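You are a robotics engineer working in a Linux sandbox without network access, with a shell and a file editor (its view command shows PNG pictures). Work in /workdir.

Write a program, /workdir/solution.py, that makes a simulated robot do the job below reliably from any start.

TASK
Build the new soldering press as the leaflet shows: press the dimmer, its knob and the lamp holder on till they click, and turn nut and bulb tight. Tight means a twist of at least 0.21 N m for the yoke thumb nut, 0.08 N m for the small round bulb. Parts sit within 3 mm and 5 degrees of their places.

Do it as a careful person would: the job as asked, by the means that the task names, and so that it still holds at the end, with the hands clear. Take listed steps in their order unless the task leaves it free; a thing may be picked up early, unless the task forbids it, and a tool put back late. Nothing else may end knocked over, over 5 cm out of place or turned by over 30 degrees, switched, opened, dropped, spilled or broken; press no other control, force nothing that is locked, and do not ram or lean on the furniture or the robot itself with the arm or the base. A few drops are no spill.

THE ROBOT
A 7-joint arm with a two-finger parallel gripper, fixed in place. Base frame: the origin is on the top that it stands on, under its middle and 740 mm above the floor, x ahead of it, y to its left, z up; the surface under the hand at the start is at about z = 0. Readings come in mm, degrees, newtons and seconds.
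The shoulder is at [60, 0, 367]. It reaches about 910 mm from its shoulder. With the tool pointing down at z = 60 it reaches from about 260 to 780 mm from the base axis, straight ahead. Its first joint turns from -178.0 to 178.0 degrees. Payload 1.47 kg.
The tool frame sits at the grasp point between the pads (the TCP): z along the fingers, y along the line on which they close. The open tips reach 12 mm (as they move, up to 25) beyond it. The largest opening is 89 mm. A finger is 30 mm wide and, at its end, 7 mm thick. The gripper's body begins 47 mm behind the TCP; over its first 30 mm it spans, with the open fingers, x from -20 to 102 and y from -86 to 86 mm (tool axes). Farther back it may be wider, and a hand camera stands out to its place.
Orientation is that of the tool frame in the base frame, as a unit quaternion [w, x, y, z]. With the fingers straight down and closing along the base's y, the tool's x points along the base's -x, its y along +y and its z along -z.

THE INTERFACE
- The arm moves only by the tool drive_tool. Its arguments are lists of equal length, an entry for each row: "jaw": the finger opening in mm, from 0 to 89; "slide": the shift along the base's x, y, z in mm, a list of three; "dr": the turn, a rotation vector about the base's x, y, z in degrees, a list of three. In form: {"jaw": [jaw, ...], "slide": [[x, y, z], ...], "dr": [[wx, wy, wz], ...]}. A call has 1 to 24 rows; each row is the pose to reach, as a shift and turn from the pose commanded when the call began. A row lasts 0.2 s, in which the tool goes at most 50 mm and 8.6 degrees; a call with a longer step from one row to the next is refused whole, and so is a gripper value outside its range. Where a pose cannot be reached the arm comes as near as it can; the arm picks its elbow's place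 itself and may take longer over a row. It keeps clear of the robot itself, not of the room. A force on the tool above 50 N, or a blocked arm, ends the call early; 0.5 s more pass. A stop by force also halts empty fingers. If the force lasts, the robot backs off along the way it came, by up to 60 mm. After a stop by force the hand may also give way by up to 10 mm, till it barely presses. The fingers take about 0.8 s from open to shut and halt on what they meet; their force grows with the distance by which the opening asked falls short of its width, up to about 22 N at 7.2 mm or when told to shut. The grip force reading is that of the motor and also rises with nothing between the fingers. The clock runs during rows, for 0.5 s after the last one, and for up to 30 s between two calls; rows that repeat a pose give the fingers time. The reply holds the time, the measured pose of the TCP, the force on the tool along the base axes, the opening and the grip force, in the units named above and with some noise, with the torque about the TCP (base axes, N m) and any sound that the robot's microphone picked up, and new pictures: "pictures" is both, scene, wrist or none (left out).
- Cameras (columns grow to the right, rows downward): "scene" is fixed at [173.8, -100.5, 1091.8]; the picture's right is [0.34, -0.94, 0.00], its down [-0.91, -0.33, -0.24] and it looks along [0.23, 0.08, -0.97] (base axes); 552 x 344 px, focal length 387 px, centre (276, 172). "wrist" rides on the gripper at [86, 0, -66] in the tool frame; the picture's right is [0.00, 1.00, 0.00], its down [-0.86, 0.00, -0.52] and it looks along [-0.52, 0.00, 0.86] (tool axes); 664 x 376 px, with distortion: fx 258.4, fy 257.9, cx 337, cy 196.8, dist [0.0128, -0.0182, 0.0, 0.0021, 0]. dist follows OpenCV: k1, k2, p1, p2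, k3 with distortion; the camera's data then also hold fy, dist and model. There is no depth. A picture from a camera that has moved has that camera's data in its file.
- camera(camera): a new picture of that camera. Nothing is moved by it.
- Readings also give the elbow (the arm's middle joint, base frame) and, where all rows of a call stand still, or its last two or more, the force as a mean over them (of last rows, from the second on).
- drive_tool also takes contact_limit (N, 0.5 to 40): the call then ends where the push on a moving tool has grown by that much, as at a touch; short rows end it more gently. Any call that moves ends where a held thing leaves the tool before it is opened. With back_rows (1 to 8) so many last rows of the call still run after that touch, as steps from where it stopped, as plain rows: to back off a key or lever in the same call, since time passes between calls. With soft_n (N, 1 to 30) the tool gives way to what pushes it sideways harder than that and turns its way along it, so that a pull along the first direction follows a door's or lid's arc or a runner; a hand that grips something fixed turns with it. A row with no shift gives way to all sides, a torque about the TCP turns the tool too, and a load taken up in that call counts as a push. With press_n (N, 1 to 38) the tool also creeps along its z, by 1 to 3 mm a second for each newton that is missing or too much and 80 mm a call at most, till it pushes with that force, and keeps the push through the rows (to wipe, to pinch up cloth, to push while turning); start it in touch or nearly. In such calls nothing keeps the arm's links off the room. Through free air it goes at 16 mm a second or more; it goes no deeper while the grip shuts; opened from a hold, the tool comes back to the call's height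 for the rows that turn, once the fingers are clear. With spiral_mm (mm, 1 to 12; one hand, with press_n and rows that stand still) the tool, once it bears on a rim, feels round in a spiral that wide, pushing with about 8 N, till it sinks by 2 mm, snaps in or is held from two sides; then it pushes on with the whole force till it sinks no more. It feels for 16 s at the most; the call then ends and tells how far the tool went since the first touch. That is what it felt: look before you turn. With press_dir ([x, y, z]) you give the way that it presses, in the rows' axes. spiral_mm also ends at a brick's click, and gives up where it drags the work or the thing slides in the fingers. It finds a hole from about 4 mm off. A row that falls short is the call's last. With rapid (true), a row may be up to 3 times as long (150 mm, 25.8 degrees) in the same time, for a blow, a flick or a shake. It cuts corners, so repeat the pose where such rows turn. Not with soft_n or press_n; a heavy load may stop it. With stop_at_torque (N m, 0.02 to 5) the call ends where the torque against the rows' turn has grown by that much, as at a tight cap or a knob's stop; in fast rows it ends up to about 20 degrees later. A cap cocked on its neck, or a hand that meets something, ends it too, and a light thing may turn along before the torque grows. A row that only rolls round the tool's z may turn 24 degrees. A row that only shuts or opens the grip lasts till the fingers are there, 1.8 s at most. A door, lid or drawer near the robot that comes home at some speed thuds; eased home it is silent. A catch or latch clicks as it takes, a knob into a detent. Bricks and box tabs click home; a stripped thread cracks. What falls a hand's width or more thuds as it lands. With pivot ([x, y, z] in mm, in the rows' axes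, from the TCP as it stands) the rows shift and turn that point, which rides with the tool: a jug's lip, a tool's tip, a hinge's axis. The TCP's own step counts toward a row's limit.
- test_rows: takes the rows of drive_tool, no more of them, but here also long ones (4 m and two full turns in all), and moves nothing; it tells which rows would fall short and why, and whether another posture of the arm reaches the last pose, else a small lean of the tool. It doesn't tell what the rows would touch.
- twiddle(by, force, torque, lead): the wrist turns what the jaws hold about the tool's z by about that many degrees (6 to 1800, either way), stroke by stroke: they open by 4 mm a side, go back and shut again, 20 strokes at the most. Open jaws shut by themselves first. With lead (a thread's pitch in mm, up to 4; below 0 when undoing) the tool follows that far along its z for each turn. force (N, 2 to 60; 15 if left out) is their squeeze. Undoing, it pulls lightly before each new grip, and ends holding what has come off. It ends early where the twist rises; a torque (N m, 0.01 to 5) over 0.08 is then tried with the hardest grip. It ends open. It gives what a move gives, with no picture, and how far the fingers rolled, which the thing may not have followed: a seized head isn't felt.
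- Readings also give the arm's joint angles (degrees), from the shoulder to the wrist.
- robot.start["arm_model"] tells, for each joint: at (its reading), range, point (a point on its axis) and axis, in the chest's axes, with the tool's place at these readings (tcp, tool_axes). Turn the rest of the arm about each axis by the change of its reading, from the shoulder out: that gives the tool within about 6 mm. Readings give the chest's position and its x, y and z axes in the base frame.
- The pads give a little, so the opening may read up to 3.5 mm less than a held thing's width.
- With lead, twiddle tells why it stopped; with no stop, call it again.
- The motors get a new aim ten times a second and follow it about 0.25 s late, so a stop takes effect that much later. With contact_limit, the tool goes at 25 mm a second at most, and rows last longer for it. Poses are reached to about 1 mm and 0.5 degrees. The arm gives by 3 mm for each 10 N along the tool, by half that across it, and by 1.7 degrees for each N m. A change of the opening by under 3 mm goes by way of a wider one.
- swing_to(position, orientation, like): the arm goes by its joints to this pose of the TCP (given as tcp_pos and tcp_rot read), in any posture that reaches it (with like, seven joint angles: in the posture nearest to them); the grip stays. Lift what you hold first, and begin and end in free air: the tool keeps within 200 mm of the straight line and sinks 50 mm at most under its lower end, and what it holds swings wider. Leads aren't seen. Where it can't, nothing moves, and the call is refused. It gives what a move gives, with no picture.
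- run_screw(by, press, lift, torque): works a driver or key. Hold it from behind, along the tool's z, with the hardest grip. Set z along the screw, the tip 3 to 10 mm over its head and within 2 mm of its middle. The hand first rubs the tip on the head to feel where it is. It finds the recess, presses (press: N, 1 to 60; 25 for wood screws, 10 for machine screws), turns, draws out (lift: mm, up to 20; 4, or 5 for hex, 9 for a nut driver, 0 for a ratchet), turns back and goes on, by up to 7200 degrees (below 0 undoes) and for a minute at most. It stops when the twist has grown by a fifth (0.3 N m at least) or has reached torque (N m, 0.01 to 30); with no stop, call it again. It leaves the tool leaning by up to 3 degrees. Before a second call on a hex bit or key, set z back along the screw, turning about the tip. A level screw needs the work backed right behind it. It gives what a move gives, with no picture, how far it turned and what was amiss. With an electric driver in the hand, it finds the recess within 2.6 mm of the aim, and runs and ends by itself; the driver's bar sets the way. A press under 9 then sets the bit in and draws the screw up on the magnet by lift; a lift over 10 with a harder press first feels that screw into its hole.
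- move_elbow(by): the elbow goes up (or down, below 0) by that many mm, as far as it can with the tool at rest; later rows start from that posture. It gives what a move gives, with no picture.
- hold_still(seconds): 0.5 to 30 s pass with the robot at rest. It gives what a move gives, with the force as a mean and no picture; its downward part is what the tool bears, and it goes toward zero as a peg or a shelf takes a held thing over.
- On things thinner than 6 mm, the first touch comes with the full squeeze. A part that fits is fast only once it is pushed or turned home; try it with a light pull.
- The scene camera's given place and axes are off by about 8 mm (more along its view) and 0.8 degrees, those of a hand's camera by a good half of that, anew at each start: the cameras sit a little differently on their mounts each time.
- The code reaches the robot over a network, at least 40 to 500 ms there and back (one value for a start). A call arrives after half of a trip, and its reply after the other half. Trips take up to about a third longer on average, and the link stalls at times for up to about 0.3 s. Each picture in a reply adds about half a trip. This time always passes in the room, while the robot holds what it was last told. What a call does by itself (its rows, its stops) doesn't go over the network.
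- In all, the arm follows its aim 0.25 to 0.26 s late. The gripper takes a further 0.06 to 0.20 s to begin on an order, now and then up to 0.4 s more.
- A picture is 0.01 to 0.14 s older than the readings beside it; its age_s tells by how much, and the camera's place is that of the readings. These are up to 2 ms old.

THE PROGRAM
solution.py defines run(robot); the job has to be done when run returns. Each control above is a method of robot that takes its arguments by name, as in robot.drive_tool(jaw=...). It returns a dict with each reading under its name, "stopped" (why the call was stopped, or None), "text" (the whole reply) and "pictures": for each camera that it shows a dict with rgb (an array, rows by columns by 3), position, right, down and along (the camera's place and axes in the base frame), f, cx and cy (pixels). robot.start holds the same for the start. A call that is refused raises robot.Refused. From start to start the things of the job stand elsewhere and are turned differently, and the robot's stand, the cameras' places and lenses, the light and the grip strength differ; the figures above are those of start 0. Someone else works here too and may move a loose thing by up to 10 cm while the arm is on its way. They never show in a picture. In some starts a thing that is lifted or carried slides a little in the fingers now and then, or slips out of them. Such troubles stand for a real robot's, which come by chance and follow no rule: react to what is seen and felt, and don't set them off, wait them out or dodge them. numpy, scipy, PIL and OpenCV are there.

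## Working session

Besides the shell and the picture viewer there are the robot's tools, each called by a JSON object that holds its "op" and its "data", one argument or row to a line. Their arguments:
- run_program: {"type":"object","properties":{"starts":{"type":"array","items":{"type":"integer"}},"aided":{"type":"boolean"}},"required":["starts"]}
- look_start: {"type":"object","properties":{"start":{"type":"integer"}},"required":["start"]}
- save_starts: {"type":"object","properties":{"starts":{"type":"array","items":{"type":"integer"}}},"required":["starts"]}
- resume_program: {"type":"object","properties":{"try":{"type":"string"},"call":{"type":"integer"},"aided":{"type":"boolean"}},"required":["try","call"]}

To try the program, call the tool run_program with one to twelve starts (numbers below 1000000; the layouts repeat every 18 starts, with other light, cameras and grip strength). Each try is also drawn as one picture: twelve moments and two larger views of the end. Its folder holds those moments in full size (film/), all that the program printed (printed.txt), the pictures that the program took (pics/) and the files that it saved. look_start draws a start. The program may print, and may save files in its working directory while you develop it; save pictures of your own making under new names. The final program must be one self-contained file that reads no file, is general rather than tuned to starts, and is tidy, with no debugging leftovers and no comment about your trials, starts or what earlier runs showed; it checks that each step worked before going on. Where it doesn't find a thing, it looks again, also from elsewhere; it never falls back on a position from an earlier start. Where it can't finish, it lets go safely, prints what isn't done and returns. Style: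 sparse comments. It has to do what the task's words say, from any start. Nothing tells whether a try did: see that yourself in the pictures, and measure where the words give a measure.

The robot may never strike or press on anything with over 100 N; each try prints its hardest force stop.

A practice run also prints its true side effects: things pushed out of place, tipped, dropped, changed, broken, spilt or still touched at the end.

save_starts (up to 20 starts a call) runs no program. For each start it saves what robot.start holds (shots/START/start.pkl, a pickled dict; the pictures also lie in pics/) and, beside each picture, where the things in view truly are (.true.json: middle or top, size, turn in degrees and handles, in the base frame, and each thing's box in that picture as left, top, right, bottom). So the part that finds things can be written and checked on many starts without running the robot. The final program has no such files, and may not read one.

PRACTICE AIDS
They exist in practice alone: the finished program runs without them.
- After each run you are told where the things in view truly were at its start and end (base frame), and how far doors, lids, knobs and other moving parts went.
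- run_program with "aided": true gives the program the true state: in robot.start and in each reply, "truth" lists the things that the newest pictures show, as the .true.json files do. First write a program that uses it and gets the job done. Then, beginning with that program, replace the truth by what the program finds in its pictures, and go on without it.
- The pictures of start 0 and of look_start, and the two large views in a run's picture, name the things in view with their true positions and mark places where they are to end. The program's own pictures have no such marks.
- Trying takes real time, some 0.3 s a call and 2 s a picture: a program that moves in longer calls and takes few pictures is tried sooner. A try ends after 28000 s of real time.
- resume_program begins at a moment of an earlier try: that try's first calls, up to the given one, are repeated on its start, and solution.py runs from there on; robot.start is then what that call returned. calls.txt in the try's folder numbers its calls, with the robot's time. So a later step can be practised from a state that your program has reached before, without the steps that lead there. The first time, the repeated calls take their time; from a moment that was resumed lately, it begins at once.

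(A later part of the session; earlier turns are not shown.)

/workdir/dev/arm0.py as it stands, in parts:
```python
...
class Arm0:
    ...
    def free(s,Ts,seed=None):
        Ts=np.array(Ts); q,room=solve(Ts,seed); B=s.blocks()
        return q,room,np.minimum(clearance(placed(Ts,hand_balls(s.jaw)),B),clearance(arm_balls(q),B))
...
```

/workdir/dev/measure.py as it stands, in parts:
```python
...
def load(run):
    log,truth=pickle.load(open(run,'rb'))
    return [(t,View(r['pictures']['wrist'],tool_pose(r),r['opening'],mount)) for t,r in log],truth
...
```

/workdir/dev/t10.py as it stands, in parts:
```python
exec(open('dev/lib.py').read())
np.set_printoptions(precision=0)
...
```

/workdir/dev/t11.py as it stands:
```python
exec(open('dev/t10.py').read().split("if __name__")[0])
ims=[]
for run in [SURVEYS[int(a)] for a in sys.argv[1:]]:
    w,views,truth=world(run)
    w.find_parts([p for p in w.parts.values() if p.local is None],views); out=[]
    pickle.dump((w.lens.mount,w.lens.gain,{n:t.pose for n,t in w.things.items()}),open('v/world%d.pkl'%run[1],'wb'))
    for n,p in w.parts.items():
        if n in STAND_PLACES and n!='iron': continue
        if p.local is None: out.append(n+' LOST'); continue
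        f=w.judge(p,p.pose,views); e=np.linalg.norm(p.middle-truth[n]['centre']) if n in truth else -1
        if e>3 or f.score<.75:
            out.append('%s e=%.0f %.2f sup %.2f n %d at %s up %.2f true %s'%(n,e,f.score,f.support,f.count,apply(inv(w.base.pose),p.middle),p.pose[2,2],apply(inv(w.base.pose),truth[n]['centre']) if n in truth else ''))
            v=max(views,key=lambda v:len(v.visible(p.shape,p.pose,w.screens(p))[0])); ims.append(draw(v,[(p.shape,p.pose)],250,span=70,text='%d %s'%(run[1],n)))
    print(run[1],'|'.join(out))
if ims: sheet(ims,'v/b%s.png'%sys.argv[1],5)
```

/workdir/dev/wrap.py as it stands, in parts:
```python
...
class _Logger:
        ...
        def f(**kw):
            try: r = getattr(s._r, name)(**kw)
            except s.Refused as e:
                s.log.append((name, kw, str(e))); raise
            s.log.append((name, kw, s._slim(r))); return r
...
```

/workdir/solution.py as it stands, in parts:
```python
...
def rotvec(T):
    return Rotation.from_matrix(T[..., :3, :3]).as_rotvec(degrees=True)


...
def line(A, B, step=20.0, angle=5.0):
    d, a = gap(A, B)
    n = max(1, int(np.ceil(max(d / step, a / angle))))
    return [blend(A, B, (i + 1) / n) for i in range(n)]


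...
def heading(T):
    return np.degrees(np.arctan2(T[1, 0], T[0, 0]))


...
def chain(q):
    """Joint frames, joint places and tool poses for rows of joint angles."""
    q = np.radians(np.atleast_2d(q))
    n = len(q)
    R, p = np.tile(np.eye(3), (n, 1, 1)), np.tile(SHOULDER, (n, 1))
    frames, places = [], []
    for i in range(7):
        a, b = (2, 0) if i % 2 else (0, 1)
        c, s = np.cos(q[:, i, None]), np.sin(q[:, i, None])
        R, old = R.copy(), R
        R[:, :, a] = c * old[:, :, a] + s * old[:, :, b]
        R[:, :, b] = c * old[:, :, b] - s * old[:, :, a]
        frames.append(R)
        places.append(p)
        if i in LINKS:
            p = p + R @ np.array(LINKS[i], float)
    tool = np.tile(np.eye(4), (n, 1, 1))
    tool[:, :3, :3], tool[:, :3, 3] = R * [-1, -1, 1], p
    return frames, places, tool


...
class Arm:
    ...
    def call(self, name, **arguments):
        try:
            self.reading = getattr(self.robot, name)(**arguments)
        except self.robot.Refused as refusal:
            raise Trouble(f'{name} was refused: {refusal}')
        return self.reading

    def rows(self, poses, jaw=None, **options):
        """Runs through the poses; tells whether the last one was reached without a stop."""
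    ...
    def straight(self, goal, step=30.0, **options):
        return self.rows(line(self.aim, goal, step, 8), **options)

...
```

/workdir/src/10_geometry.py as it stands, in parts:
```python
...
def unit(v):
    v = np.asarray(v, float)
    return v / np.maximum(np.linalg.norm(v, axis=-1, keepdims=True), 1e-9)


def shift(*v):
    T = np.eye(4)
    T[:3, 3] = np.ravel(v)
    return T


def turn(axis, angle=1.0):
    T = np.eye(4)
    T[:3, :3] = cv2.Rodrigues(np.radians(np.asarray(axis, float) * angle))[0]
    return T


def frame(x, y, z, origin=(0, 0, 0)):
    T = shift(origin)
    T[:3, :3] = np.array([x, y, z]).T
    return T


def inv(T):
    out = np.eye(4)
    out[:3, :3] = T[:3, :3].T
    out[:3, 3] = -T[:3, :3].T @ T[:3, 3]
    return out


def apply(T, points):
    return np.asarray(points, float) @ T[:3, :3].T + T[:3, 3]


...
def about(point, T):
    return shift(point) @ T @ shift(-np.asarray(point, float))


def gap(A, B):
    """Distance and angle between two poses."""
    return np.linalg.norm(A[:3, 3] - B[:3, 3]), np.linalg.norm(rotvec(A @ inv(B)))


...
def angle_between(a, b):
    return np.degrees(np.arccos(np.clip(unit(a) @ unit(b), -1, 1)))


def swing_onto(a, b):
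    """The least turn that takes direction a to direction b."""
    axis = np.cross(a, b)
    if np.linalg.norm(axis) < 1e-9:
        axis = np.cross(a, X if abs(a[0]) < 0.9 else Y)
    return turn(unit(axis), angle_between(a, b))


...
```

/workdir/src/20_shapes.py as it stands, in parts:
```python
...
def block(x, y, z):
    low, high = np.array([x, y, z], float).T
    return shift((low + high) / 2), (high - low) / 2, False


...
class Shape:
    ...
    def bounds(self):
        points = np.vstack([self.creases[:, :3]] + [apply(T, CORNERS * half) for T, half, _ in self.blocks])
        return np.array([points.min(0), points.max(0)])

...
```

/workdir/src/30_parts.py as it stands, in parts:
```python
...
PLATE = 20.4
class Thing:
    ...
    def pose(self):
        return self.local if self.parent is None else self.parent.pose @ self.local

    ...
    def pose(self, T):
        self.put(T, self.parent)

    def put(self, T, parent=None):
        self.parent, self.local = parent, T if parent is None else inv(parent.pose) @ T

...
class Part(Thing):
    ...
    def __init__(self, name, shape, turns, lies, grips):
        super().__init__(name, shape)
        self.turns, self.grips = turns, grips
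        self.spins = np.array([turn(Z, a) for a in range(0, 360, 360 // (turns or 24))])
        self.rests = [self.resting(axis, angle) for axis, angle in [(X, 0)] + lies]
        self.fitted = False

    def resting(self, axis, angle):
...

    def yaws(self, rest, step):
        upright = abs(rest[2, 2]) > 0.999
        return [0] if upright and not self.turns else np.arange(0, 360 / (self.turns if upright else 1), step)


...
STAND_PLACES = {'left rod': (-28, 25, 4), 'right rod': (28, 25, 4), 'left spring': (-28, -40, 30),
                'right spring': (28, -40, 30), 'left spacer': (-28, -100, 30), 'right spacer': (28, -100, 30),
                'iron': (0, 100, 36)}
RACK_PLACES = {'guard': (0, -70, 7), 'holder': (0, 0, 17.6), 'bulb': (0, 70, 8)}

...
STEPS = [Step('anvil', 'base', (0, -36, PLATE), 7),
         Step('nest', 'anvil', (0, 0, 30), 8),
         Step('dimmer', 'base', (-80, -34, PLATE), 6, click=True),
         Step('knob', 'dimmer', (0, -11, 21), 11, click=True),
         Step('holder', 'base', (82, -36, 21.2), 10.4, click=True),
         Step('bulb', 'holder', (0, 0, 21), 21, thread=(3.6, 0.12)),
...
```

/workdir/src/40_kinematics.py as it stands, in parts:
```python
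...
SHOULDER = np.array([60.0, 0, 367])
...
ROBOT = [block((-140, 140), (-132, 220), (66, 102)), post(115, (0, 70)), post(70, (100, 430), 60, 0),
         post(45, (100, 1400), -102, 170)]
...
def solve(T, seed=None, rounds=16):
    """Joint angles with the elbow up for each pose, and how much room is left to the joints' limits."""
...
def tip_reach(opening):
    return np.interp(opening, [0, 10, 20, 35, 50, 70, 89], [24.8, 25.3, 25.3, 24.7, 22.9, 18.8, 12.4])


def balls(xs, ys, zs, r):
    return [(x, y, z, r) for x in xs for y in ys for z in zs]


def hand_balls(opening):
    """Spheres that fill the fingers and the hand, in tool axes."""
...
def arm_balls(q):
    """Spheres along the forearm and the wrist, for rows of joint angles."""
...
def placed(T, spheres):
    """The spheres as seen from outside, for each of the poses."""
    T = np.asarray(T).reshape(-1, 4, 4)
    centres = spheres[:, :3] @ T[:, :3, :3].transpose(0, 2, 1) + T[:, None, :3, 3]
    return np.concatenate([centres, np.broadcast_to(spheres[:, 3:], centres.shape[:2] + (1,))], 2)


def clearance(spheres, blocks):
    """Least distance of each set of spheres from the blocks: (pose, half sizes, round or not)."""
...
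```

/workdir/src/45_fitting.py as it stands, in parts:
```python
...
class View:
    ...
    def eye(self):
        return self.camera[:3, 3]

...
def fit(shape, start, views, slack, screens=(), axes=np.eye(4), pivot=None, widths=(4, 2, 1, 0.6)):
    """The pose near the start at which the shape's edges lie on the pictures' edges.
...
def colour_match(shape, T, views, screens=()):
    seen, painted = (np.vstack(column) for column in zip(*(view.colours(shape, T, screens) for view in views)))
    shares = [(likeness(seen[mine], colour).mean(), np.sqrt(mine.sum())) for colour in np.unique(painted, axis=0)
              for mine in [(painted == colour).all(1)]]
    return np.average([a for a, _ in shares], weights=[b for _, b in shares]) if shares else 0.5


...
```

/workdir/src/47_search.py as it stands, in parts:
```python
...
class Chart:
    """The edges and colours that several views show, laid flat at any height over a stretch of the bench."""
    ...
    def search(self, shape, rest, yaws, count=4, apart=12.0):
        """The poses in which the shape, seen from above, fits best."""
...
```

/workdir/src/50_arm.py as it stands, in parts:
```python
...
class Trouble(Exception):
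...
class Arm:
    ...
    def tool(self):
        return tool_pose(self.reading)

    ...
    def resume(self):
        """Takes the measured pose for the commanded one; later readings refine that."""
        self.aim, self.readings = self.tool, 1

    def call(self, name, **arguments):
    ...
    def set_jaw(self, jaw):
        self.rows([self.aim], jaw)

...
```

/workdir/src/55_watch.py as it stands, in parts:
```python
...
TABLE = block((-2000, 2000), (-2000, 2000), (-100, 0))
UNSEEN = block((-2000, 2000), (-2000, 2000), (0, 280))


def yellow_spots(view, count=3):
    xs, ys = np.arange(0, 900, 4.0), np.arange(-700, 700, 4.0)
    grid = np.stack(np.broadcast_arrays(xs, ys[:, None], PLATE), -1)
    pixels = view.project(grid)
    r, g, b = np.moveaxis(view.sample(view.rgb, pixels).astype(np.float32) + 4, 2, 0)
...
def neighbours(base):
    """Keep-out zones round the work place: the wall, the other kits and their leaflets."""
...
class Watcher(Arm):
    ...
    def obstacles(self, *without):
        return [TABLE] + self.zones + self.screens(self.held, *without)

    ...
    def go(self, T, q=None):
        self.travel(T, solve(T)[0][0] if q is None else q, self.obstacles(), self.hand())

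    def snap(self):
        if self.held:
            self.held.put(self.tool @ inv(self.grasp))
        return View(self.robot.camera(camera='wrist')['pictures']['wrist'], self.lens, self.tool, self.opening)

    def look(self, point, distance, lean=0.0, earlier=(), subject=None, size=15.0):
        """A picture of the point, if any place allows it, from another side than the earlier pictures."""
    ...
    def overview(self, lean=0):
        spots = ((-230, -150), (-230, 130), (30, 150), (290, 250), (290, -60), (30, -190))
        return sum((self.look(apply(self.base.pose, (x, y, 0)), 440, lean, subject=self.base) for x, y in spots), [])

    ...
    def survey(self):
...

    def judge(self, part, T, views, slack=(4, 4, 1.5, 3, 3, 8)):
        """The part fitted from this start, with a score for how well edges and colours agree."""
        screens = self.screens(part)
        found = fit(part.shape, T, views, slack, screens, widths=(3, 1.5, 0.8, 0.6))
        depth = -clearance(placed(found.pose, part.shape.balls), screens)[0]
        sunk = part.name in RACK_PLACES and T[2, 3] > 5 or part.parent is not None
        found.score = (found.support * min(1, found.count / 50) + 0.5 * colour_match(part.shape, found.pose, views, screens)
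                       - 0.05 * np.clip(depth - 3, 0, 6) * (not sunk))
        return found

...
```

```bash
cd /workdir && python - <<'E'
import re
s=open('src/55_watch.py').read()
a=s.index("    def judge(self")
s=s[:a]+'''    def judge(self, part, T, views, slack=(4, 4, 2, 3, 3, 8), widths=(3, 1.5, 0.8, 0.6)):
        """The part fitted from this start, with a score for how well edges and colours agree."""
        screens = self.screens(part)
        found = fit(part.shape, T, views, slack, screens, widths=widths)
        sheathed = part.parent or any(in_place(found.pose, place, 6, 12) for place in self.rack_places(part))
        depth = 0 if sheathed else -clearance(placed(found.pose, part.shape.balls), screens + [TABLE])[0]
        found.score = (found.support * min(1, found.count / 50) - 0.05 * np.clip(depth - 3, 0, 10)
                       + 0.5 * colour_match(part.shape, found.pose, views, screens))
        return found

    def rack_places(self, part):
        if part.name not in RACK_PLACES or self.rack.local is None:
            return []
        return [self.rack.pose @ turn(Z, yaw) @ shift(RACK_PLACES[part.name]) for yaw in (0, 180)]

    def find_parts(self, parts, views, middle=None, half=(400, 400), fallen=False):
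        """Searches the views for the parts; those that are not there are forgotten."""
        area = self.base.pose.copy()
        area[:3, 3] = apply(area, (50, 40, 0)) if middle is None else middle * (1, 1, 0)
        tall = ROBOT + self.leaflet.blocks + self.base.blocks[-2:]
        chart = Chart(views, area, half, 2.0 if max(half) > 200 else 1.5, tall)
        starts = {}
        for part in parts:
            step = np.degrees(12 / np.linalg.norm(np.diff(part.shape.bounds, axis=0)))
            rests = part.rests if fallen or part.name in RACK_PLACES else part.rests[:1]
            hits = [hit for rest in rests for floor in (0, PLATE, 30)[:3 if fallen else 1]
                    for hit in chart.search(part.shape, shift(floor * Z) @ rest, part.yaws(rest, step), 3)]
            starts[part] = [T for _, T in sorted(hits, key=lambda hit: -hit[0])[:12 if fallen else 7]]
            starts[part] += self.rack_places(part)
            part.put(None)
        for _ in range(min(2, len(parts))):
            for part in parts:
                best = max((self.judge(part, T, views) for T in starts[part]), key=lambda f: f.score)
                part.put(best.pose if best.score > FOUND else None)
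                part.score = best.score
        note('found', [(p.name, round(p.score, 2)) for p in parts])

    def close_up(self, part):
        """Two near pictures of the part, which is fitted anew if it is there."""
        size = np.diff(part.shape.bounds, axis=0)[0]
        views = []
        for lean in (40, 40) if size[2] > 100 else (15, 35):
            views += self.look(part.middle, 150 + 0.7 * size.max(), lean, views, part, size.min() / 2)
        starts = [part.pose] + [about(part.middle, shift(6 * d)) @ part.pose for d in (X, -X, Y, -Y)]
        best = max((self.judge(part, T, views) for T in starts), key=lambda f: f.score)
        note('close', part.name, len(views), 'score %.2f support %.2f n %d' % (best.score, best.support, best.count),
             gap(best.pose, part.pose), best.pose[2, 2:])
        if best.score < FOUND:
            return views, False
        part.pose = part.levelled(best.pose)
        return views, True

    def locate(self, part):
        """Finds the part: where it was last seen, then round that place, then all over the bench."""
        for attempt in range(6):
            views, last = [], None
            if part.local is not None:
                views, there = self.close_up(part)
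                if there:
                    return views
                last = part.middle
            if last is not None and attempt < 2:
                for lean in (0, 25):
                    views += self.look(last * (1, 1, 0), 340, lean, views[2:])
                self.find_parts([part], views, last, (170, 170), fallen=True)
            else:
                self.find_parts([part], views + self.overview(12 * (attempt % 3)), fallen=True)
        raise Trouble(f'the {part.name} is not to be seen')
'''
s=s.replace('''UNSEEN = block((-2000, 2000), (-2000, 2000), (0, 280))
''','''UNSEEN = block((-2000, 2000), (-2000, 2000), (0, 280))
FOUND = 0.6


def in_place(T, place, distance, tilt):
    return np.linalg.norm(T[:3, 3] - place[:3, 3]) < distance and angle_between(T[:3, 2], place[:3, 2]) < tilt
''')
open('src/55_watch.py','w').write(s)

s=open('src/30_parts.py').read()
s=s.replace('''        self.fitted = False
''','''        self.score = 0.0
''')
s=s.replace('''    def yaws(self, rest, step):''','''    def levelled(self, T):
        """The pose without the slight tilt of a fit; a round part that lies has its x level."""
        z = T[:3, 2]
        if z[2] > 0.995 and self.shape.bounds[1, 2] < 100:
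            return about(apply(T, self.shape.middle), swing_onto(z, Z)) @ T
        if not self.turns and abs(z[2]) < 0.995:
            x = unit(np.cross(Z, z))
            return frame(x, np.cross(z, x), z, T[:3, 3])
        return T

    def yaws(self, rest, step):''')
s=s.replace("RACK_PLACES = {'guard': (0, -70, 7)","RACK_PLACES = {'guard': (0, -70, 8)")
open('src/30_parts.py','w').write(s)

s=open('src/50_arm.py').read()
s=s.replace('''        self.aim, self.readings = self.tool, 1
''','''        self.aim, self.readings = shift(-self.give()) @ self.tool, 1

    def give(self):
        """How far the present force pushes the tool from its commanded place."""
        force, z = self.force, self.tool[:3, 2]
        return 0.15 * (force + z * (force @ z)) * (np.linalg.norm(force) > 3)
''')
open('src/50_arm.py','w').write(s)
E
cat > src/60_grasp.py <<'E'
# ---------------------------------------------------------------- choosing grasps

PAD, SLACK, BACK = 34.0, 11.0, 45.0


def open_and_shut(width):
    """The hand's spheres round a part of this width; all but the fingers' get a margin."""
    spheres = np.vstack([hand_balls(width + SLACK), hand_balls(width)])
    spheres[:, 3] += np.interp(spheres[:, 2], (-60, -10), (4, 0))
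    return np.unique(spheres, axis=0)


class Grasps:
    """Tool poses in the part's frame, with the widths that they close on and how poorly they hold."""

    def __init__(self, poses, widths, costs):
        self.poses, self.widths, self.costs = np.array(poses), np.array(widths), np.array(costs)

    @classmethod
    def on(cls, part):
        found = []
        weight = np.average(part.shape.balls[:, :3], 0, part.shape.balls[:, 3] ** 3)
        for axis, width, centre, half in part.grips:
            across, tip, half = np.cross(Z, axis), tip_reach(width), np.array(half, float)
            face = centre + np.array([(a, a, b) for a, b in product(np.linspace(-1, 1, 11), repeat=2)]) * half
            along = np.eye(3)[half.argmax()] * half.max()
            anchors = centre + np.outer((-0.55, 0, 0.55) if half.max() > 21 else [0], along)
            hand = hand_balls(width + SLACK)
            hand = np.vstack([hand - (0, 0, back, 0) for back in (0, 15, 30)])
            for pitch, side in product(range(-170, 181, 10), (1, -1) if part.turns == 1 else [1]):
                z = np.sin(np.radians(pitch)) * across - np.cos(np.radians(pitch)) * Z
                for anchor, bite in product(anchors, (-6, -2, 1, 4, 8, 13, 19)):
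                    G = frame(np.cross(side * axis, z), side * axis, z, anchor - z * (tip - bite))
                    p = apply(inv(G), face)
                    p = p[(np.abs(p[:, 0]) < 15) & (p[:, 2] < tip) & (p[:, 2] > tip - PAD)]
                    if len(p) > 10 and tip - p[:, 2].min() > 6:
                        lever = np.linalg.norm(np.cross(apply(G, p.mean(0)) - weight, Z))
                        cost = (8 / (np.linalg.norm(p[:, ::2].std(0)) + 2) + max(0, 13 - tip + p[:, 2].min()) / 4
                                + abs(p[:, 0].mean()) / 8 + lever / 25)
                        if clearance(placed(G, hand), part.shape.blocks)[0] > 2.5:
                            found.append((G, width, cost))
        return cls(*zip(*found))


def strain(T, width, blocks, rise):
    """What speaks against these tool poses, for a part that comes or goes straight up and a hand that
    comes or goes along its fingers."""
    cost = (np.degrees(np.arccos(np.clip(-T[:, 2, 2], -1, 1))) / 40) ** 2
    live = np.flatnonzero((T[:, 2, 2] < 0.05) & (np.abs(T[:, 2, 1]) < 0.3))
    least, hand = np.full(len(T), 60.0), open_and_shut(width)
    stations = [(0, 0), (rise, 0), (0, BACK), (0, 15)] + [(up, 0) for up in np.arange(18, rise - 5, 18)]
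    for up, back in stations:
        P = shift(up * Z) @ T[live] @ shift(-back * Z)
        least[live] = np.minimum(least[live], clearance(placed(P, hand), blocks))
        live = live[least[live] > 1.2]
    seed, spare = None, np.full(len(T), 99.0)
    for up, back in stations[:3]:
        if len(live):
            q, room = solve(shift(up * Z) @ T[live] @ shift(-back * Z), seed, 12 if seed is None else 7)
            spare[live] = np.minimum(spare[live], room)
            fine = (room > 2) & (clearance(arm_balls(q), blocks) > 10)
            live, seed = live[fine], q[fine]
    total = np.full(len(T), np.inf)
    total[live] = (cost + 2.5 * np.exp(-least / 4) + 1.5 * np.exp(-spare / 10))[live]
    return total


def rate(poses, grasps, blocks, rise, wanted=True):
    """The strain for each pose of the part with each grasp."""
    costs = np.full((len(poses), len(grasps.poses)), np.inf)
    for width in np.unique(grasps.widths):
        some = np.flatnonzero((grasps.widths == width) & wanted)
        T = (np.array(poses)[:, None] @ grasps.poses[some]).reshape(-1, 4, 4)
        costs[:, some] = strain(T, width, blocks, rise).reshape(len(poses), -1)
    return costs


def ways_round(part, T):
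    """The poses that look the same as this one; a round part that lies is taken from its sides only."""
    return T @ (part.spins[::12] if not part.turns and abs(T[2, 2]) < 0.9 else part.spins)


class Planner(Watcher):
    """Chooses how to take a part, and whether to set it down on the way for another grasp."""

    def __init__(self, robot):
        super().__init__(robot)
        self.grasps = {}

    def seat(self, step):
        return self.things[step.parent].pose @ step.seat

    def lift(self, part):
        """How far the part has to go straight up to come free."""
        if part.parent is self.stand:
            return {'iron': 110, 'rod': 42}.get(part.name.split()[-1], 20)
        return 35 if part.pose[2, 3] > 5 else 20

    def rate_seat(self, step, grasps, wanted=True):
        """For each grasp the least strain at the seat, and the part's pose when it is let go."""
        part = self.parts[step.part]
        blocks = self.obstacles(part)
        best, where = np.full(len(grasps.poses), np.inf), np.zeros((len(grasps.poses), 4, 4))
        askew = 2.0 * (np.abs(grasps.poses[:, 2, 2]) < 0.9995) * bool(step.thread)
        for drop in (0, 15, 30, 50, 75, 110) if step.slides else [0]:
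            poses = self.seat(step) @ shift(drop * Z) @ part.spins
            costs = rate(poses, grasps, blocks, step.depth - drop + 12, wanted & (best > drop / 8 + 1.5))
            costs += drop / 8 + askew
            better = costs.min(0) < best
            best[better], where[better] = costs.min(0)[better], poses[costs.argmin(0)[better]]
        return best, where

    def free_spot(self, part):
        grid = np.array([(x, y, 0) for x in range(-300, 301, 15) for y in range(-300, 216, 15)], float)
        spots = apply(self.base.pose, grid)
        probes = np.column_stack([spots + 12 * Z, np.full(len(spots), 60.0)])[:, None]
        tall = probes + (0, 0, 90, 30)
        blocks = self.zones + self.screens(part)
        room = np.minimum(clearance(probes, blocks), 25) + 0.5 * np.minimum(clearance(tall, blocks), 25)
        seam = np.abs(grid[:, 1] + 110) < 30
        reach = np.abs(np.linalg.norm(spots - SHOULDER * (1, 1, 0), axis=1) - 400)
        return spots[(room - 0.15 * reach - 10 * seam).argmax()]

    def stages(self, part, grasps, wanted=True):
        """Ways to set the part down on free bench: the poses that look alike, and their strains."""
        spot, blocks, found = shift(self.free_spot(part)), self.obstacles(part), []
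        for rest in part.rests[:3 if part.turns else 2]:
            for yaw in part.yaws(rest, 45):
                poses = ways_round(part, spot @ turn(Z, yaw) @ rest)
                found.append((poses, rate(poses, grasps, blocks, 20, wanted) + 3 + 3 * (rest[2, 2] < 0.99)))
        return found

    def plan(self, step):
        """The part's pose turned for the grasp, the grasp, its width, and where to set the part down first."""
        part = self.parts[step.part]
        if part.shape not in self.grasps:
            self.grasps[part.shape] = Grasps.on(part)
        grasps = self.grasps[part.shape]
        poses = ways_round(part, part.pose)
        slant = np.degrees(np.arccos(np.clip(-grasps.poses[:, 2, 2], -1, 1)))
        for wanted in (slant < 15, slant < 65, slant < 181):
            taking = rate(poses, grasps, self.obstacles(part), self.lift(part), wanted) + grasps.costs
            ahead = self.rate_seat(step, grasps, np.isfinite(taking.min(0)))[0]
            if (taking + ahead).min() < 4 + slant[wanted].max(initial=0) / 16:
                break
        stage = [None] * len(ahead)
        if (taking + ahead).min() > 11:
            ahead, stages = self.rate_seat(step, grasps)[0], self.stages(part, grasps)
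            for _ in range(2):
                rest_costs = [(costs + grasps.costs + ahead).min() for _, costs in stages]
                for (places, costs), onward in zip(stages, rest_costs):
                    for g in np.flatnonzero(costs.min(0) + onward < ahead):
                        ahead[g], stage[g] = costs[:, g].min() + onward, places[costs[:, g].argmin()]
        k, g = np.unravel_index((taking + ahead).argmin(), taking.shape)
        if not np.isfinite(taking[k, g] + ahead[g]):
            raise Trouble(f'no grasp fits the {part.name}')
        note('plan', part.name, 'slant %.0f hold %.1f take %.1f ahead %.1f' % (slant[g], grasps.costs[g], taking[k, g] - grasps.costs[g], ahead[g]),
             'stage' if stage[g] is not None else '', grasps.poses[g][:3, 3])
        return poses[k], grasps.poses[g], grasps.widths[g], stage[g]
E
python dev/t11.py 0 1 2 3 4 5 6 > /tmp/a.txt & python dev/t11.py 7 8 9 10 11 12 13; wait; cat /tmp/a.txt
cat > dev/t12.py <<'E'
exec(open('dev/lib.py').read())
np.set_printoptions(precision=0)
out=[]
def note(*a): out.append(' '.join(str(x) for x in a[1:]))
class R: start=dict(tcp_rot=[0,0,1,0],tcp_pos=[400,0,300],ft_force=[0,0,0])
G={}
for k in sys.argv[1:]:
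    w=Planner(R); m,g,P=pickle.load(open('v/world%s.pkl'%k,'rb'))
    for n,t in w.things.items():
        if P[n] is not None: t.put(t.levelled(P[n]) if n in w.parts else P[n])
    for n in STAND_PLACES: w.parts[n].put(P[n],w.stand)
    w.zones=neighbours(w.base.pose); print('== layout',k)
    for st in STEPS:
        p=w.parts[st.part]; t=time.time(); out.clear()
        if st.part in G: w.grasps[p.shape]=G[st.part]
        try:
            T,g,wd,stage=w.plan(st)
            if stage is None:
                c,W=w.rate_seat(st,Grasps([g],[wd],[0])); out.append('drop %.0f'%(W[0][2,3]-w.seat(st)[2,3]) if st.slides else '')
        except Trouble as e: out.append(str(e))
        G[st.part]=w.grasps[p.shape]
        print(*out,'%d %.1fs'%(len(G[st.part].poses),time.time()-t))
        p.put(w.seat(st),w.things[st.parent])
E
python dev/t12.py 12
```

```text
7 
8 
9 
10 holder e=1 0.74 sup 0.43 n 539 at [85. 98. 18.] up 0.01 true [85. 97. 18.]|guard e=1 0.69 sup 0.48 n 360 at [302.   0.  17.] up 0.36 true [303.  -0.  16.]
12 holder e=1 0.66 sup 0.45 n 851 at [157.  75.  21.] up 1.00 true [157.  74.  21.]
14 
17 guard e=2 0.69 sup 0.44 n 732 at [327. -69.  18.] up -0.01 true [326. -67.  19.]
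0 bulb e=6 0.98 sup 0.53 n 299 at [304. 296.  31.] up 1.00 true [305. 297.  37.]
1 
2 
3 
4 
5 holder e=2 0.66 sup 0.48 n 723 at [205. 131.  19.] up 1.00 true [204. 132.  21.]|nut e=1 0.66 sup 0.47 n 351 at [175. 355.   7.] up 1.00 true [175. 354.   8.]
6 holder e=2 0.75 sup 0.41 n 501 at [298.  49.  18.] up -0.05 true [299.  49.  18.]
== layout 12
anvil slant 0 hold 0.7 take 0.6 ahead 0.3  [ 0.  0. 41.]  504 0.2s
nest slant 0 hold 2.3 take 0.6 ahead 0.8  [ 0.  0. 30.]  476 0.2s
dimmer slant 0 hold 2.1 take 0.1 ahead 0.8  [ 0.  0. 34.]  1992 0.5s
knob slant 0 hold 1.6 take 0.6 ahead 1.0  [ 0.  0. 30.]  166 0.2s
holder slant 0 hold 1.0 take 0.0 ahead 0.1  [ 0.  0. 47.]  208 0.3s
bulb slant 60 hold 4.0 take 0.6 ahead 4.4  [ 0.  9. 57.]  103 0.2s
left rod slant 0 hold 0.7 take 0.3 ahead 0.1  [  0.   0. 177.]  395 0.6s
right rod slant 0 hold 0.7 take 0.2 ahead 0.0  [  0.   0. 177.]  395 0.4s
left spacer slant 40 hold 2.3 take 2.4 ahead 1.9  [ 0. 16. 32.] drop 0 200 1.1s
right spacer slant 40 hold 2.3 take 2.4 ahead 1.9  [ 0. 16. 32.] drop 0 200 1.4s
left spring slant 30 hold 1.5 take 0.8 ahead 1.8  [ 0. 12. 41.] drop 0 208 1.6s
right spring slant 30 hold 1.5 take 0.7 ahead 1.7  [ 0. 12. 41.] drop 0 208 1.7s
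carriage slant 0 hold 1.7 take 0.0 ahead 0.2  [  0. -42.  43.]  1090 0.5s
yoke slant 0 hold 3.2 take 0.7 ahead 0.8  [ 0. 37. 30.]  1248 0.6s
nut slant 0 hold 2.3 take 0.7 ahead 0.6  [ 0.  0. 31.]  152 0.2s
guard slant 0 hold 2.5 take 0.0 ahead 1.9  [ 0.  0. 47.]  144 0.2s
iron slant 0 hold 0.9 take 0.1 ahead 0.1  [  0.   0. 164.]  359 0.5s
```

```bash
cd /workdir && (python dev/t12.py 0 1 2 3 4 5 6 > /tmp/a.txt & python dev/t12.py 7 8 9 10 14 17 > /tmp/b.txt; wait); cat /tmp/a.txt /tmp/b.txt | awk '/==/ || /stage|no grasp|drop [1-9]/ || (/slant [1-9]/ && !/spacer|spring/) || /take [3-9]/ || /ahead [3-9]/' | cut -c1-110
```

```text
== layout 0
dimmer slant 10 hold 1.6 take 0.3 ahead 1.5  [ 0.  5. 36.]  1992 0.6s
bulb slant 20 hold 4.0 take 0.4 ahead 2.3  [ 0.  4. 61.]  103 0.4s
carriage slant 30 hold 2.9 take 0.6 ahead 0.9  [55.  0. 44.]  1090 0.8s
== layout 1
nest slant 20 hold 2.8 take 1.9 ahead 1.5  [-9.  0. 31.]  476 0.1s
left rod slant 10 hold 0.7 take 0.3 ahead 0.1  [  0.  -1. 166.]  395 0.4s
guard slant 20 hold 1.5 take 0.9 ahead 10.8 stage [ 0.  6. 42.] 144 2.7s
iron slant 20 hold 1.1 take 0.3 ahead 0.3  [  0.  -6. 163.]  359 5.1s
== layout 2
dimmer slant 10 hold 1.6 take 0.3 ahead 1.4  [ 0.  5. 36.]  1992 0.1s
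knob slant 20 hold 2.9 take 1.9 ahead 1.5  [ 0.  8. 31.]  166 0.6s
no grasp fits the holder 208 2.1s
== layout 3
holder slant 40 hold 1.8 take 2.6 ahead 1.5  [ 0. 15. 45.]  208 0.1s
bulb slant 30 hold 4.0 take 1.5 ahead 2.7  [ 0. -5. 60.]  103 0.7s
nut slant 10 hold 2.4 take 1.2 ahead 2.9  [ 0.  4. 31.]  152 0.9s
== layout 4
bulb slant 30 hold 4.0 take 1.3 ahead 2.7  [ 0.  5. 60.]  103 0.3s
carriage slant 10 hold 2.0 take 0.1 ahead 0.6  [  0. -47.  46.]  1090 0.1s
nut slant 10 hold 2.4 take 1.1 ahead 2.9  [ 0.  4. 31.]  152 0.3s
== layout 5
bulb slant 20 hold 4.0 take 0.4 ahead 2.3  [ 0. -4. 61.]  103 0.8s
no grasp fits the nut 152 2.5s
== layout 6
nest slant 10 hold 2.8 take 1.0 ahead 0.8  [-5.  0. 33.]  476 0.1s
dimmer slant 10 hold 1.6 take 0.3 ahead 1.4  [ 0.  5. 36.]  1992 0.1s
knob slant 20 hold 2.9 take 2.4 ahead 1.5  [ 0. -8. 31.]  166 0.2s
holder slant 100 hold 2.5 take 1.9 ahead 17.9 stage [ 0. 20. 23.] 208 0.9s
bulb slant 80 hold 5.2 take 1.3 ahead 6.3  [  0. -15.  54.]  103 0.6s
left rod slant 10 hold 0.7 take 0.4 ahead 0.2  [  0.   1. 166.]  395 0.3s
== layout 7
anvil slant 10 hold 0.9 take 0.1 ahead 0.5  [ 0.  5. 41.]  504 0.2s
left rod slant 10 hold 1.0 take 0.8 ahead 0.1  [  0.   4. 159.]  395 0.9s
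right rod slant 10 hold 0.7 take 0.1 ahead 0.1  [  0.  -1. 166.]  395 0.8s
guard slant 10 hold 3.8 take 0.6 ahead 1.6  [ 0.  4. 49.]  144 0.6s
iron slant 10 hold 1.4 take 0.8 ahead 0.1  [  0.  -5. 161.]  359 0.4s
== layout 8
knob slant 20 hold 2.9 take 1.7 ahead 1.2  [ 0.  8. 31.]  166 0.3s
left rod slant 10 hold 0.7 take 0.2 ahead 0.1  [  0.  -1. 166.]  395 0.3s
iron slant 10 hold 1.0 take 0.2 ahead 0.1  [  0.  -3. 163.]  359 0.3s
== layout 9
anvil slant 10 hold 0.9 take 0.4 ahead 0.5  [ 0.  5. 41.]  504 0.1s
holder slant 110 hold 0.7 take 0.9 ahead 18.7 stage [ 0. 16. 21.] 208 1.8s
bulb slant 20 hold 4.0 take 0.5 ahead 2.3  [ 0. -4. 61.]  103 0.9s
right spacer slant 40 hold 2.3 take 2.4 ahead 3.0  [ 0. 16. 32.] drop 0 200 2.7s
yoke slant 10 hold 3.6 take 0.9 ahead 0.6  [ 0. 32. 32.]  1248 0.2s
== layout 10
anvil slant 10 hold 0.9 take 1.0 ahead 0.9  [-4.  0. 39.]  504 0.1s
holder slant 90 hold 0.8 take 1.7 ahead 18.6 stage [ 0. 12. 26.] 208 1.3s
left rod slant 10 hold 1.0 take 0.8 ahead 0.1  [  0.  -4. 159.]  395 0.3s
right rod slant 10 hold 0.7 take 0.1 ahead 0.1  [  0.   1. 166.]  395 0.4s
yoke slant 10 hold 3.6 take 0.8 ahead 0.6  [ 0. 32. 32.]  1248 0.2s
guard slant 60 hold 1.5 take 1.7 ahead 13.2 stage [  0. -10.  32.] 144 0.8s
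iron slant 20 hold 1.1 take 0.6 ahead 0.3  [  0.  -6. 163.]  359 3.0s
== layout 14
holder slant 100 hold 1.5 take 0.6 ahead 18.5 stage [  0. -16.  24.] 208 1.9s
== layout 17
bulb slant 40 hold 4.0 take 1.9 ahead 3.1  [ 0.  7. 59.]  103 0.5s
carriage slant 20 hold 2.7 take 1.2 ahead 1.9  [-51.   0.  46.]  1090 0.2s
guard slant 40 hold 1.7 take 3.4 ahead 11.7 stage [ 0. 10. 39.] 144 2.1s
```

```bash
cd /workdir && cat > src/65_handle.py <<'E'
# ---------------------------------------------------------------- taking and letting go

class Handler(Planner):
    def __init__(self, robot):
        super().__init__(robot)
        self.width = 0.0

    def touch(self, goal, limit):
        """Goes straight to the goal unless something is met; tells whether it got there."""
        return self.rows(line(self.aim, goal, 5, 2), contact_limit=limit)

    def ease(self, keep=0.0):
        """Takes the push off the tool, but for so many newtons downward."""
        for _ in range(3):
            self.rows([self.aim] * 3)
            extra = self.force - keep * Z
            if np.linalg.norm(extra) < 2.5:
                break
            self.rows([shift(0.15 * (extra + Z * extra[2])) @ self.aim])

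    def take(self, part, views, T, grasp, width):
        self.set_jaw(width + SLACK)
        self.go(T @ grasp @ shift(-BACK * Z))
        view = self.snap()
        near = self.judge(part, T, [view], (2, 2, 1, 1, 1, 3), (2, 1, 0.6))
        both = self.judge(part, T, views + [view], (2, 2, 1, 1, 1, 3), (2, 1, 0.6))
        note('before', part.name, 'score %.2f support %.2f n %d' % (near.score, near.support, near.count), gap(near.pose, T), gap(both.pose, T))
        if near.score < 0.4:
            raise Trouble(f'the {part.name} is no longer there')
        part.pose = T = both.pose if abs(T[2, 2]) < 0.995 else part.levelled(both.pose)
        self.straight(T @ grasp @ shift(-(BACK - 5) * Z))
        if not self.touch(T @ grasp, 6):
            self.straight(self.aim @ shift(-BACK * Z))
            raise Trouble(f'the fingers met something at the {part.name}')
        self.set_jaw(0)
        note('closed', self.opening, width, self.force, gap(self.tool, T @ grasp))
        if not width - 5 < self.opening < width + 2:
            self.width = max(width, self.opening)
            self.let_go()
            raise Trouble(f'the {part.name} is not between the fingers')
        lift = self.lift(part)
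        self.held, self.width = part, width
        self.grasp = inv(centred(inv(self.tool) @ T, grasp))
        self.check_grasp(self.snap())
        if not self.touch(shift(lift * Z) @ self.aim, 12):
            raise Trouble(f'the {part.name} does not come free')

    def check_grasp(self, view):
        """Fits the held part to a picture."""
        part, tool = self.held, view.tool
        start = tool @ inv(self.grasp)
        pad = apply(tool, 15 * Z)
        found = fit(part.shape, start, [view], (1, 0.4, 0.7, 0.7, 1.5, 0.7), (), tool, pad, (3, 1.5, 0.8, 0.6))
        d = inv(tool) @ found.pose @ inv(start) @ tool
        note('in hand', part.name, 'support %.2f n %d' % (found.support, found.count), apply(d, 15 * Z) - 15 * Z, rotvec(d), found.spread)
        self.grasp = inv(found.pose) @ tool
        part.put(found.pose)

    def let_go(self):
        if self.held:
            self.held.put(self.tool @ inv(self.grasp))
        self.held = None
        self.set_jaw(self.width + SLACK)
        self.straight(self.aim @ shift(-BACK * Z), 10)

    def set_down(self, place):
        part = self.held
        self.go(shift(20 * Z) @ place @ self.grasp)
        self.check_grasp(self.snap())
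        self.straight(shift(6 * Z) @ place @ self.grasp)
        self.touch(shift(-5 * Z) @ place @ self.grasp, 3)
        self.ease(1)
        self.let_go()


def centred(H, grasp):
    """The part's pose in the tool's frame, once the fingers have pushed it to their middle."""
    middle = apply(grasp, 15 * Z)
    at = apply(H, middle)
    return shift(0, -at[1], 0) @ about(at, swing_onto(H[:3, :3] @ grasp[:3, 1], Y)) @ H
E
cat > src/70_job.py <<'E'
# ---------------------------------------------------------------- the job

class Builder(Handler):
    def __init__(self, robot):
        super().__init__(robot)
        self.done = []

    def height(self, step):
        """How far the held part is above its seat."""
        return (inv(self.seat(step)) @ self.tool @ inv(self.grasp))[2, 3]

    def refit(self, thing, views):
        slack = (1.5, 1.5, 0.1, 0.05, 0.05, 0.5) if thing is self.base else (0.5, 0.5, 0.3, 0.4, 0.4, 1)
        found = fit(thing.shape, thing.pose, views, slack, self.screens(thing), pivot=thing.pose[:3, 3], widths=(3, 1.5, 0.8, 0.6))
        d = inv(thing.pose) @ found.pose
        note('refit', thing.name, 'support %.2f n %d' % (found.support, found.count), d[:3, 3], rotvec(d))
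        if found.support > 0.3 and found.count > 25:
            thing.pose = found.pose

    def insert(self, step):
        part = self.held
        cost, where = self.rate_seat(step, Grasps([self.grasp], [self.width], [0]))
        if not np.isfinite(cost[0]):
            raise Trouble(f'the {part.name} cannot be seated with this grasp')
        spin = inv(self.seat(step)) @ where[0]
        drop, spin[2, 3] = spin[2, 3], 0

        def at(height):
            return self.seat(step) @ shift(height * Z) @ spin @ self.grasp

        self.go(at(step.depth + 12))
        view = self.snap()
        self.check_grasp(view)
        self.refit(self.things[step.parent], [view])
        self.rows(line(self.aim, at(step.depth + 5), 5, 2) + [at(step.depth + 5)])
        note('hover', (inv(at(step.depth + 5)) @ self.tool)[:3, 3], self.force)
        self.touch(at(drop - 2), 5)
        self.report(step)
        if step.thread:
            self.ease(3)
            return
        if self.height(step) > drop + 1.5:
            self.rows([self.aim] * 5, press_n=25 if step.click else 12, spiral_mm=3, press_dir=[0, 0, -1])
            self.report(step)
            if step.slides:
                self.touch(at(drop - 2), 5)
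                self.report(step)
        if step.click and 'click' not in self.reading['text']:
            self.rows([self.aim] * 15, press_n=30, press_dir=[0, 0, -1])
            self.report(step)
        self.ease(1)

    def report(self, step):
        extra = [l for l in self.reading['text'].split('\n') if l.split(':')[0] not in
                 ('t', 'tcp_pos', 'tcp_rot', 'ft_force', 'joint angles', 'elbow', 'chest position', 'chest axes', 'grasp_force', 'ft_torque', 'opening') and 'joints allow' not in l]
        note('   at', (inv(self.seat(step)) @ self.tool @ inv(self.grasp))[:3, 3], 'F', self.force, 'M', np.array(self.reading['ft_torque']) * 100, self.opening, extra)

    def screw(self, step):
        part = self.held
        if abs(self.grasp[2, 2]) < 0.9995:
            self.let_go()
            part.put(part.pose, self.things[step.parent])
            views, _ = self.close_up(part)
            axis, width, centre, half = part.grips[0]
            G = frame(Y, X, -Z, centre + Z * (tip_reach(width) - (13 if half[2] == 0 else 6)))
            poses = ways_round(part, shift(part.pose[:3, 3]))
            costs = strain(poses @ G, width, self.obstacles(part), 5)
            self.set_jaw(width + SLACK)
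            T = poses[costs.argmin()] @ G
            self.go(T @ shift(-BACK * Z))
            self.touch(T, 6)
            self.set_jaw(0)
            self.held, self.grasp = part, G
        for _ in range(2):
            q = self.joints
            self.call('twiddle', by=int(self.tw), force=22, torque=step.thread[1], lead=step.thread[0])
            self.resume()
            self.report(step)
            note(self.joints - q, self.reading['t'])
        self.jaw = self.opening

    tw = 720

    def confirm(self, step):
        part, seat = self.parts[step.part], self.seat(step)
        views = [self.snap()]
        start = part.pose
        part.put(seat @ shift(-(inv(seat) @ start)[:3, 3]) @ inv(seat) @ start, self.things[step.parent])
        size = np.diff(part.shape.bounds, axis=0)[0]
        views += self.look(part.middle, 150 + 0.7 * size.max(), 45, views, part, size.min() / 2)
        found = self.judge(part, part.pose, views, (2, 2, 3, 2, 2, 3))
        d = inv(seat) @ found.pose
        note('seated', part.name, 'score %.2f support %.2f n %d' % (found.score, found.support, found.count), d[:3, 3], 'tilt %.1f' % angle_between(d[:3, 2], Z), heading(d))
        if in_place(found.pose, seat, 3, 3):
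            part.pose = found.pose if size[2] > 100 else part.levelled(found.pose)

    def assemble(self, step):
        part = self.parts[step.part]
        for _ in range(4):
            views = self.locate(part)
            T, grasp, width, stage = self.plan(step)
            self.take(part, views, T, grasp, width)
            if stage is None:
                break
            self.set_down(stage)
        self.insert(step)
        if step.thread:
            self.screw(step)
        self.let_go()
        self.confirm(step)

    def build(self):
        for step in STEPS:
            if step.part in self.done:
                continue
            checkpoint(self, step.part)
            for _ in range(2):
                try:
                    self.assemble(step)
                    break
                except Trouble as trouble:
                    note('TROUBLE', trouble)
                    if self.held:
                        return
            self.done.append(step.part)


def run(robot):
    builder = Builder(robot)
    if not restore(builder):
        builder.survey()
    builder.build()
E
cat > dev/wrap.py <<'E'


# ---- dev logging
import pickle as _pickle, time as _time, traceback as _tb, os as _os
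np.set_printoptions(precision=1, suppress=True, linewidth=250)
_L = None
_marks = []
RESUME = None
def note(*a):
    def f(x):
        if isinstance(x, (float, np.floating)): return '%.1f' % x
        if isinstance(x, tuple): return '(' + ' '.join(f(y) for y in x) + ')'
        if isinstance(x, np.ndarray): return '[' + ' '.join('%.1f' % y for y in x.ravel()) + ']'
        return str(x)
    print('%d/%.0fs' % (len(_L.log) - 1, _L.t), *[f(x) for x in a])
def keep(kind, **kw):
    _marks.append(dict(kind=kind, call=len(_L.log) - 1, **kw))
def _state(b):
    return dict(mount=b.lens.mount, gain=b.lens.gain, zones=b.zones, aim=b.aim, jaw=b.jaw, done=list(b.done), width=b.width,
                held=b.held and b.held.name, grasp=b.grasp,
                things={n: (t.parent and t.parent.name, t.local) for n, t in b.things.items()})
def checkpoint(b, name):
    note('=====', name); keep('state', name=name, state=_state(b)); _dump()
def _dump():
    _pickle.dump(_marks, open('marks.pkl', 'wb'))
def restore(b):
    global _B
    _B = b
    if RESUME is None: return False
    s = _pickle.loads(RESUME)
    b.lens.mount, b.lens.gain, b.zones, b.aim, b.jaw, b.done, b.width, b.grasp = (s[k] for k in ('mount', 'gain', 'zones', 'aim', 'jaw', 'done', 'width', 'grasp'))
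    b.held = b.things.get(s['held'])
    for n, (p, T) in s['things'].items(): b.things[n].parent, b.things[n].local = b.things.get(p), T
    return True
class _Logger:
    def __init__(s, robot):
        s._r = robot; s.Refused = robot.Refused; s.start = robot.start; s.log = [('start', {}, s._slim(robot.start))]; s.t = 0
    def _slim(s, r):
        r = dict(r)
        if r.get('pictures'):
            r['pictures'] = {k: dict(p, rgb=cv2.imencode('.png', p['rgb'])[1]) for k, p in r['pictures'].items()}
        return r
    def __getattr__(s, name):
        def f(**kw):
            try: r = getattr(s._r, name)(**kw)
            except s.Refused as e:
                s.log.append((name, kw, str(e))); raise
            s.t = r.get('t', s.t)
            s.log.append((name, kw, s._slim(r)))
            if name == 'camera': keep('picture', state=_state(_B))
            return r
        return f
_run = run
def run(robot):
    global _L
    L = _L = _Logger(robot); t = _time.time(); c = _time.process_time()
    import sys, io
    out, sys.stdout = sys.stdout, open('notes.txt', 'w', buffering=1)
    try: _run(L)
    except Exception: print(_tb.format_exc())
    finally:
        sys.stdout.close(); sys.stdout = out
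        _dump(); _pickle.dump(L.log, open('log.pkl', 'wb')); print('wall %.0f cpu %.0f calls %d' % (_time.time() - t, _time.process_time() - c, len(L.log)))
        print(open('notes.txt').read()[-200:])
E
cat > dev/build.py <<'E'
"""build.py [final] | [resume RUN START STEP] [extra dev file ...]"""
import sys,glob,pickle,re,ast
args=sys.argv[1:]; files=sorted(glob.glob('/workdir/src/*.py')); tail=''
if args[:1]==['resume']:
    marks=pickle.load(open('/workdir/runs/%03d_start%s/marks.pkl'%(int(args[1]),args[2]),'rb'))
    m=[m for m in marks if (m['kind']=='state' and m['name']==args[3]) or str(m['call'])==args[3]][0]
    tail='RESUME = %r\n'%pickle.dumps(m['state']); print('resume at call',m['call']); args=args[4:]
final='final' in args
extra=[f'/workdir/dev/{a}.py' for a in args if a!='final']+([] if final else ['/workdir/dev/wrap.py'])
text='\n\n\n'.join(open(f).read().strip('\n') for f in files+extra)+'\n'+tail
open('/workdir/solution.py','w').write(text); compile(text,'solution.py','exec'); print(len(text.splitlines()),'lines')
E
sed -i 's/about(part.middle, shift(6 \* d)) @ part.pose/shift(6 * d) @ part.pose/' src/55_watch.py
python dev/build.py
```

```text
1734 lines
```

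{"op": "run_program", "data": {
  "starts": [12,7],
  "aided": true
}}

```text
start 12: the program ran to its end; ended at 1177 s after 624 calls; force stops 0; side effects: none; picture: runs/010_start12/film.png
truly, at the start (base frame, mm): pegged anvil middle [277.0, -183.0, 19.0], turned 61.0 degrees; plug nest middle [509.0, 103.0, 6.0], turned -14.0 degrees; guide rod middle [338.0, 152.0, 103.0], turned -36.0 degrees; nylon spacer middle [265.0, 50.0, 43.0], turned -36.0 degrees; return spring middle [300.0, 99.0, 50.0], turned -36.0 degrees; guide rod middle [384.0, 119.0, 103.0], turned -36.0 degrees; nylon spacer middle [311.0, 17.0, 43.0], turned -36.0 degrees; return spring middle [346.0, 66.0, 50.0], turned -36.0 degrees; pine carriage middle [609.0, 6.0, 17.0], turned 160.0 degrees; top yoke middle [440.0, -260.0, 6.0], turned 127.0 degrees; heat guard middle [677.0, -70.0, 16.0], turned 131.0 degrees; press iron middle [405.0, 196.0, 138.0], turned -36.0 degrees; yoke thumb nut middle [377.0, -177.0, 8.0], turned 147.0 degrees; dimmer unit middle [495.0, -377.0, 16.0], turned -116.0 degrees; heat knob middle [583.0, -245.0, 9.0], turned 30.0 degrees; plug-in lamp holder middle [634.0, -146.0, 21.0], turned -28.0 degrees
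truly, at the end (base frame, mm): pegged anvil middle [445.0, -114.0, 39.0], turned -45.0 degrees; plug nest middle [445.0, -115.0, 56.0], turned -45.0 degrees; guide rod middle [306.0, -56.0, 29.0], turned -77.0 degrees; nylon spacer middle [451.0, -50.0, 69.0], turned 60.0 degrees; guide rod middle [508.0, -110.0, 119.0], turned -54.0 degrees; nylon spacer middle [508.0, -110.0, 69.0], turned -60.0 degrees; return spring middle [508.0, -110.0, 102.0], turned -157.0 degrees; pine carriage middle [459.0, -101.0, 138.0], turned -44.0 degrees; top yoke middle [495.0, -63.0, 206.0], turned -45.0 degrees; heat guard middle [445.0, -116.0, 150.0], turned -50.0 degrees; press iron middle [445.0, -117.0, 174.0], turned -45.0 degrees; yoke thumb nut middle [511.0, -48.0, 223.0], turned 51.0 degrees; dimmer unit middle [390.0, -56.0, 36.0], turned -45.0 degrees; heat knob middle [382.0, -64.0, 49.0], turned -128.0 degrees; plug-in lamp holder middle [502.0, -172.0, 43.0], turned 122.0 degrees; small round bulb middle [502.0, -172.0, 85.0], turned 153.0 degrees
wall 1537 cpu 53 calls 625
 tool changed by as much as was asked; the commanded pose now lies on the row's line, as far along as the tool got"]
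624/1176s seated iron score 0.92 support 0.67 n 219 [0.4 -3.0 1.3] tilt 1.6 -180.0

start 7: the program ran to its end; ended at 499 s after 267 calls; force stops 0; side effects: sp rod0 is still touched; picture: runs/010_start7/film.png
truly, at the start (base frame, mm): pegged anvil middle [599.0, 78.0, 19.0], turned 145.0 degrees; plug nest middle [293.0, 167.0, 6.0], turned -110.0 degrees; guide rod middle [713.0, 379.0, 103.0], turned -141.0 degrees; nylon spacer middle [635.0, 477.0, 43.0], turned -141.0 degrees; return spring middle [672.0, 430.0, 50.0], turned -141.0 degrees; guide rod middle [669.0, 344.0, 103.0], turned -141.0 degrees; nylon spacer middle [591.0, 442.0, 43.0], turned -141.0 degrees; return spring middle [629.0, 395.0, 50.0], turned -141.0 degrees; pine carriage middle [666.0, 156.0, 17.0], turned -139.0 degrees; top yoke middle [372.0, 338.0, 6.0], turned 23.0 degrees; heat guard middle [209.0, 188.0, 16.0], turned 102.0 degrees; press iron middle [738.0, 303.0, 138.0], turned -141.0 degrees; yoke thumb nut middle [341.0, 75.0, 8.0], turned -148.0 degrees; dimmer unit middle [453.0, 11.0, 16.0], turned -100.0 degrees; heat knob middle [544.0, -18.0, 9.0], turned -79.0 degrees; plug-in lamp holder middle [526.0, 49.0, 21.0], turned 131.0 degrees
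truly, at the end (base frame, mm): pegged anvil middle [499.0, 224.0, 39.0], turned 41.0 degrees; plug nest middle [500.0, 224.0, 56.0], turned 41.0 degrees; guide rod middle [712.0, 378.0, 144.0], turned -141.0 degrees; nylon spacer middle [635.0, 477.0, 43.0], turned -141.0 degrees; return spring middle [672.0, 430.0, 50.0], turned -141.0 degrees; guide rod middle [669.0, 344.0, 103.0], turned -141.0 degrees; nylon spacer middle [591.0, 442.0, 43.0], turned -141.0 degrees; return spring middle [629.0, 395.0, 50.0], turned -141.0 degrees; pine carriage middle [666.0, 156.0, 17.0], turned -139.0 degrees; top yoke middle [372.0, 338.0, 6.0], turned 23.0 degrees; heat guard middle [209.0, 188.0, 16.0], turned 102.0 degrees; press iron middle [738.0, 303.0, 138.0], turned -141.0 degrees; yoke thumb nut middle [341.0, 75.0, 8.0], turned -148.0 degrees; dimmer unit middle [560.0, 276.0, 36.0], turned -139.0 degrees; heat knob middle [553.0, 284.0, 49.0], turned -74.0 degrees; plug-in lamp holder middle [437.0, 170.0, 44.0], turned 131.0 degrees
wall 546 cpu 27 calls 268
3 0.0) (0.3 0.0)
265/496s closed 12.2 12 [-0.1 0.0 -0.3] (0.7 0.1)
266/496s in hand left rod support 0.52 n 100 [-0.8 -0.8 0.1] [-0.0 -0.1 0.0] [0.9 0.1 0.7 0.2 0.9 0.7]
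267/499s TROUBLE no clear way
```

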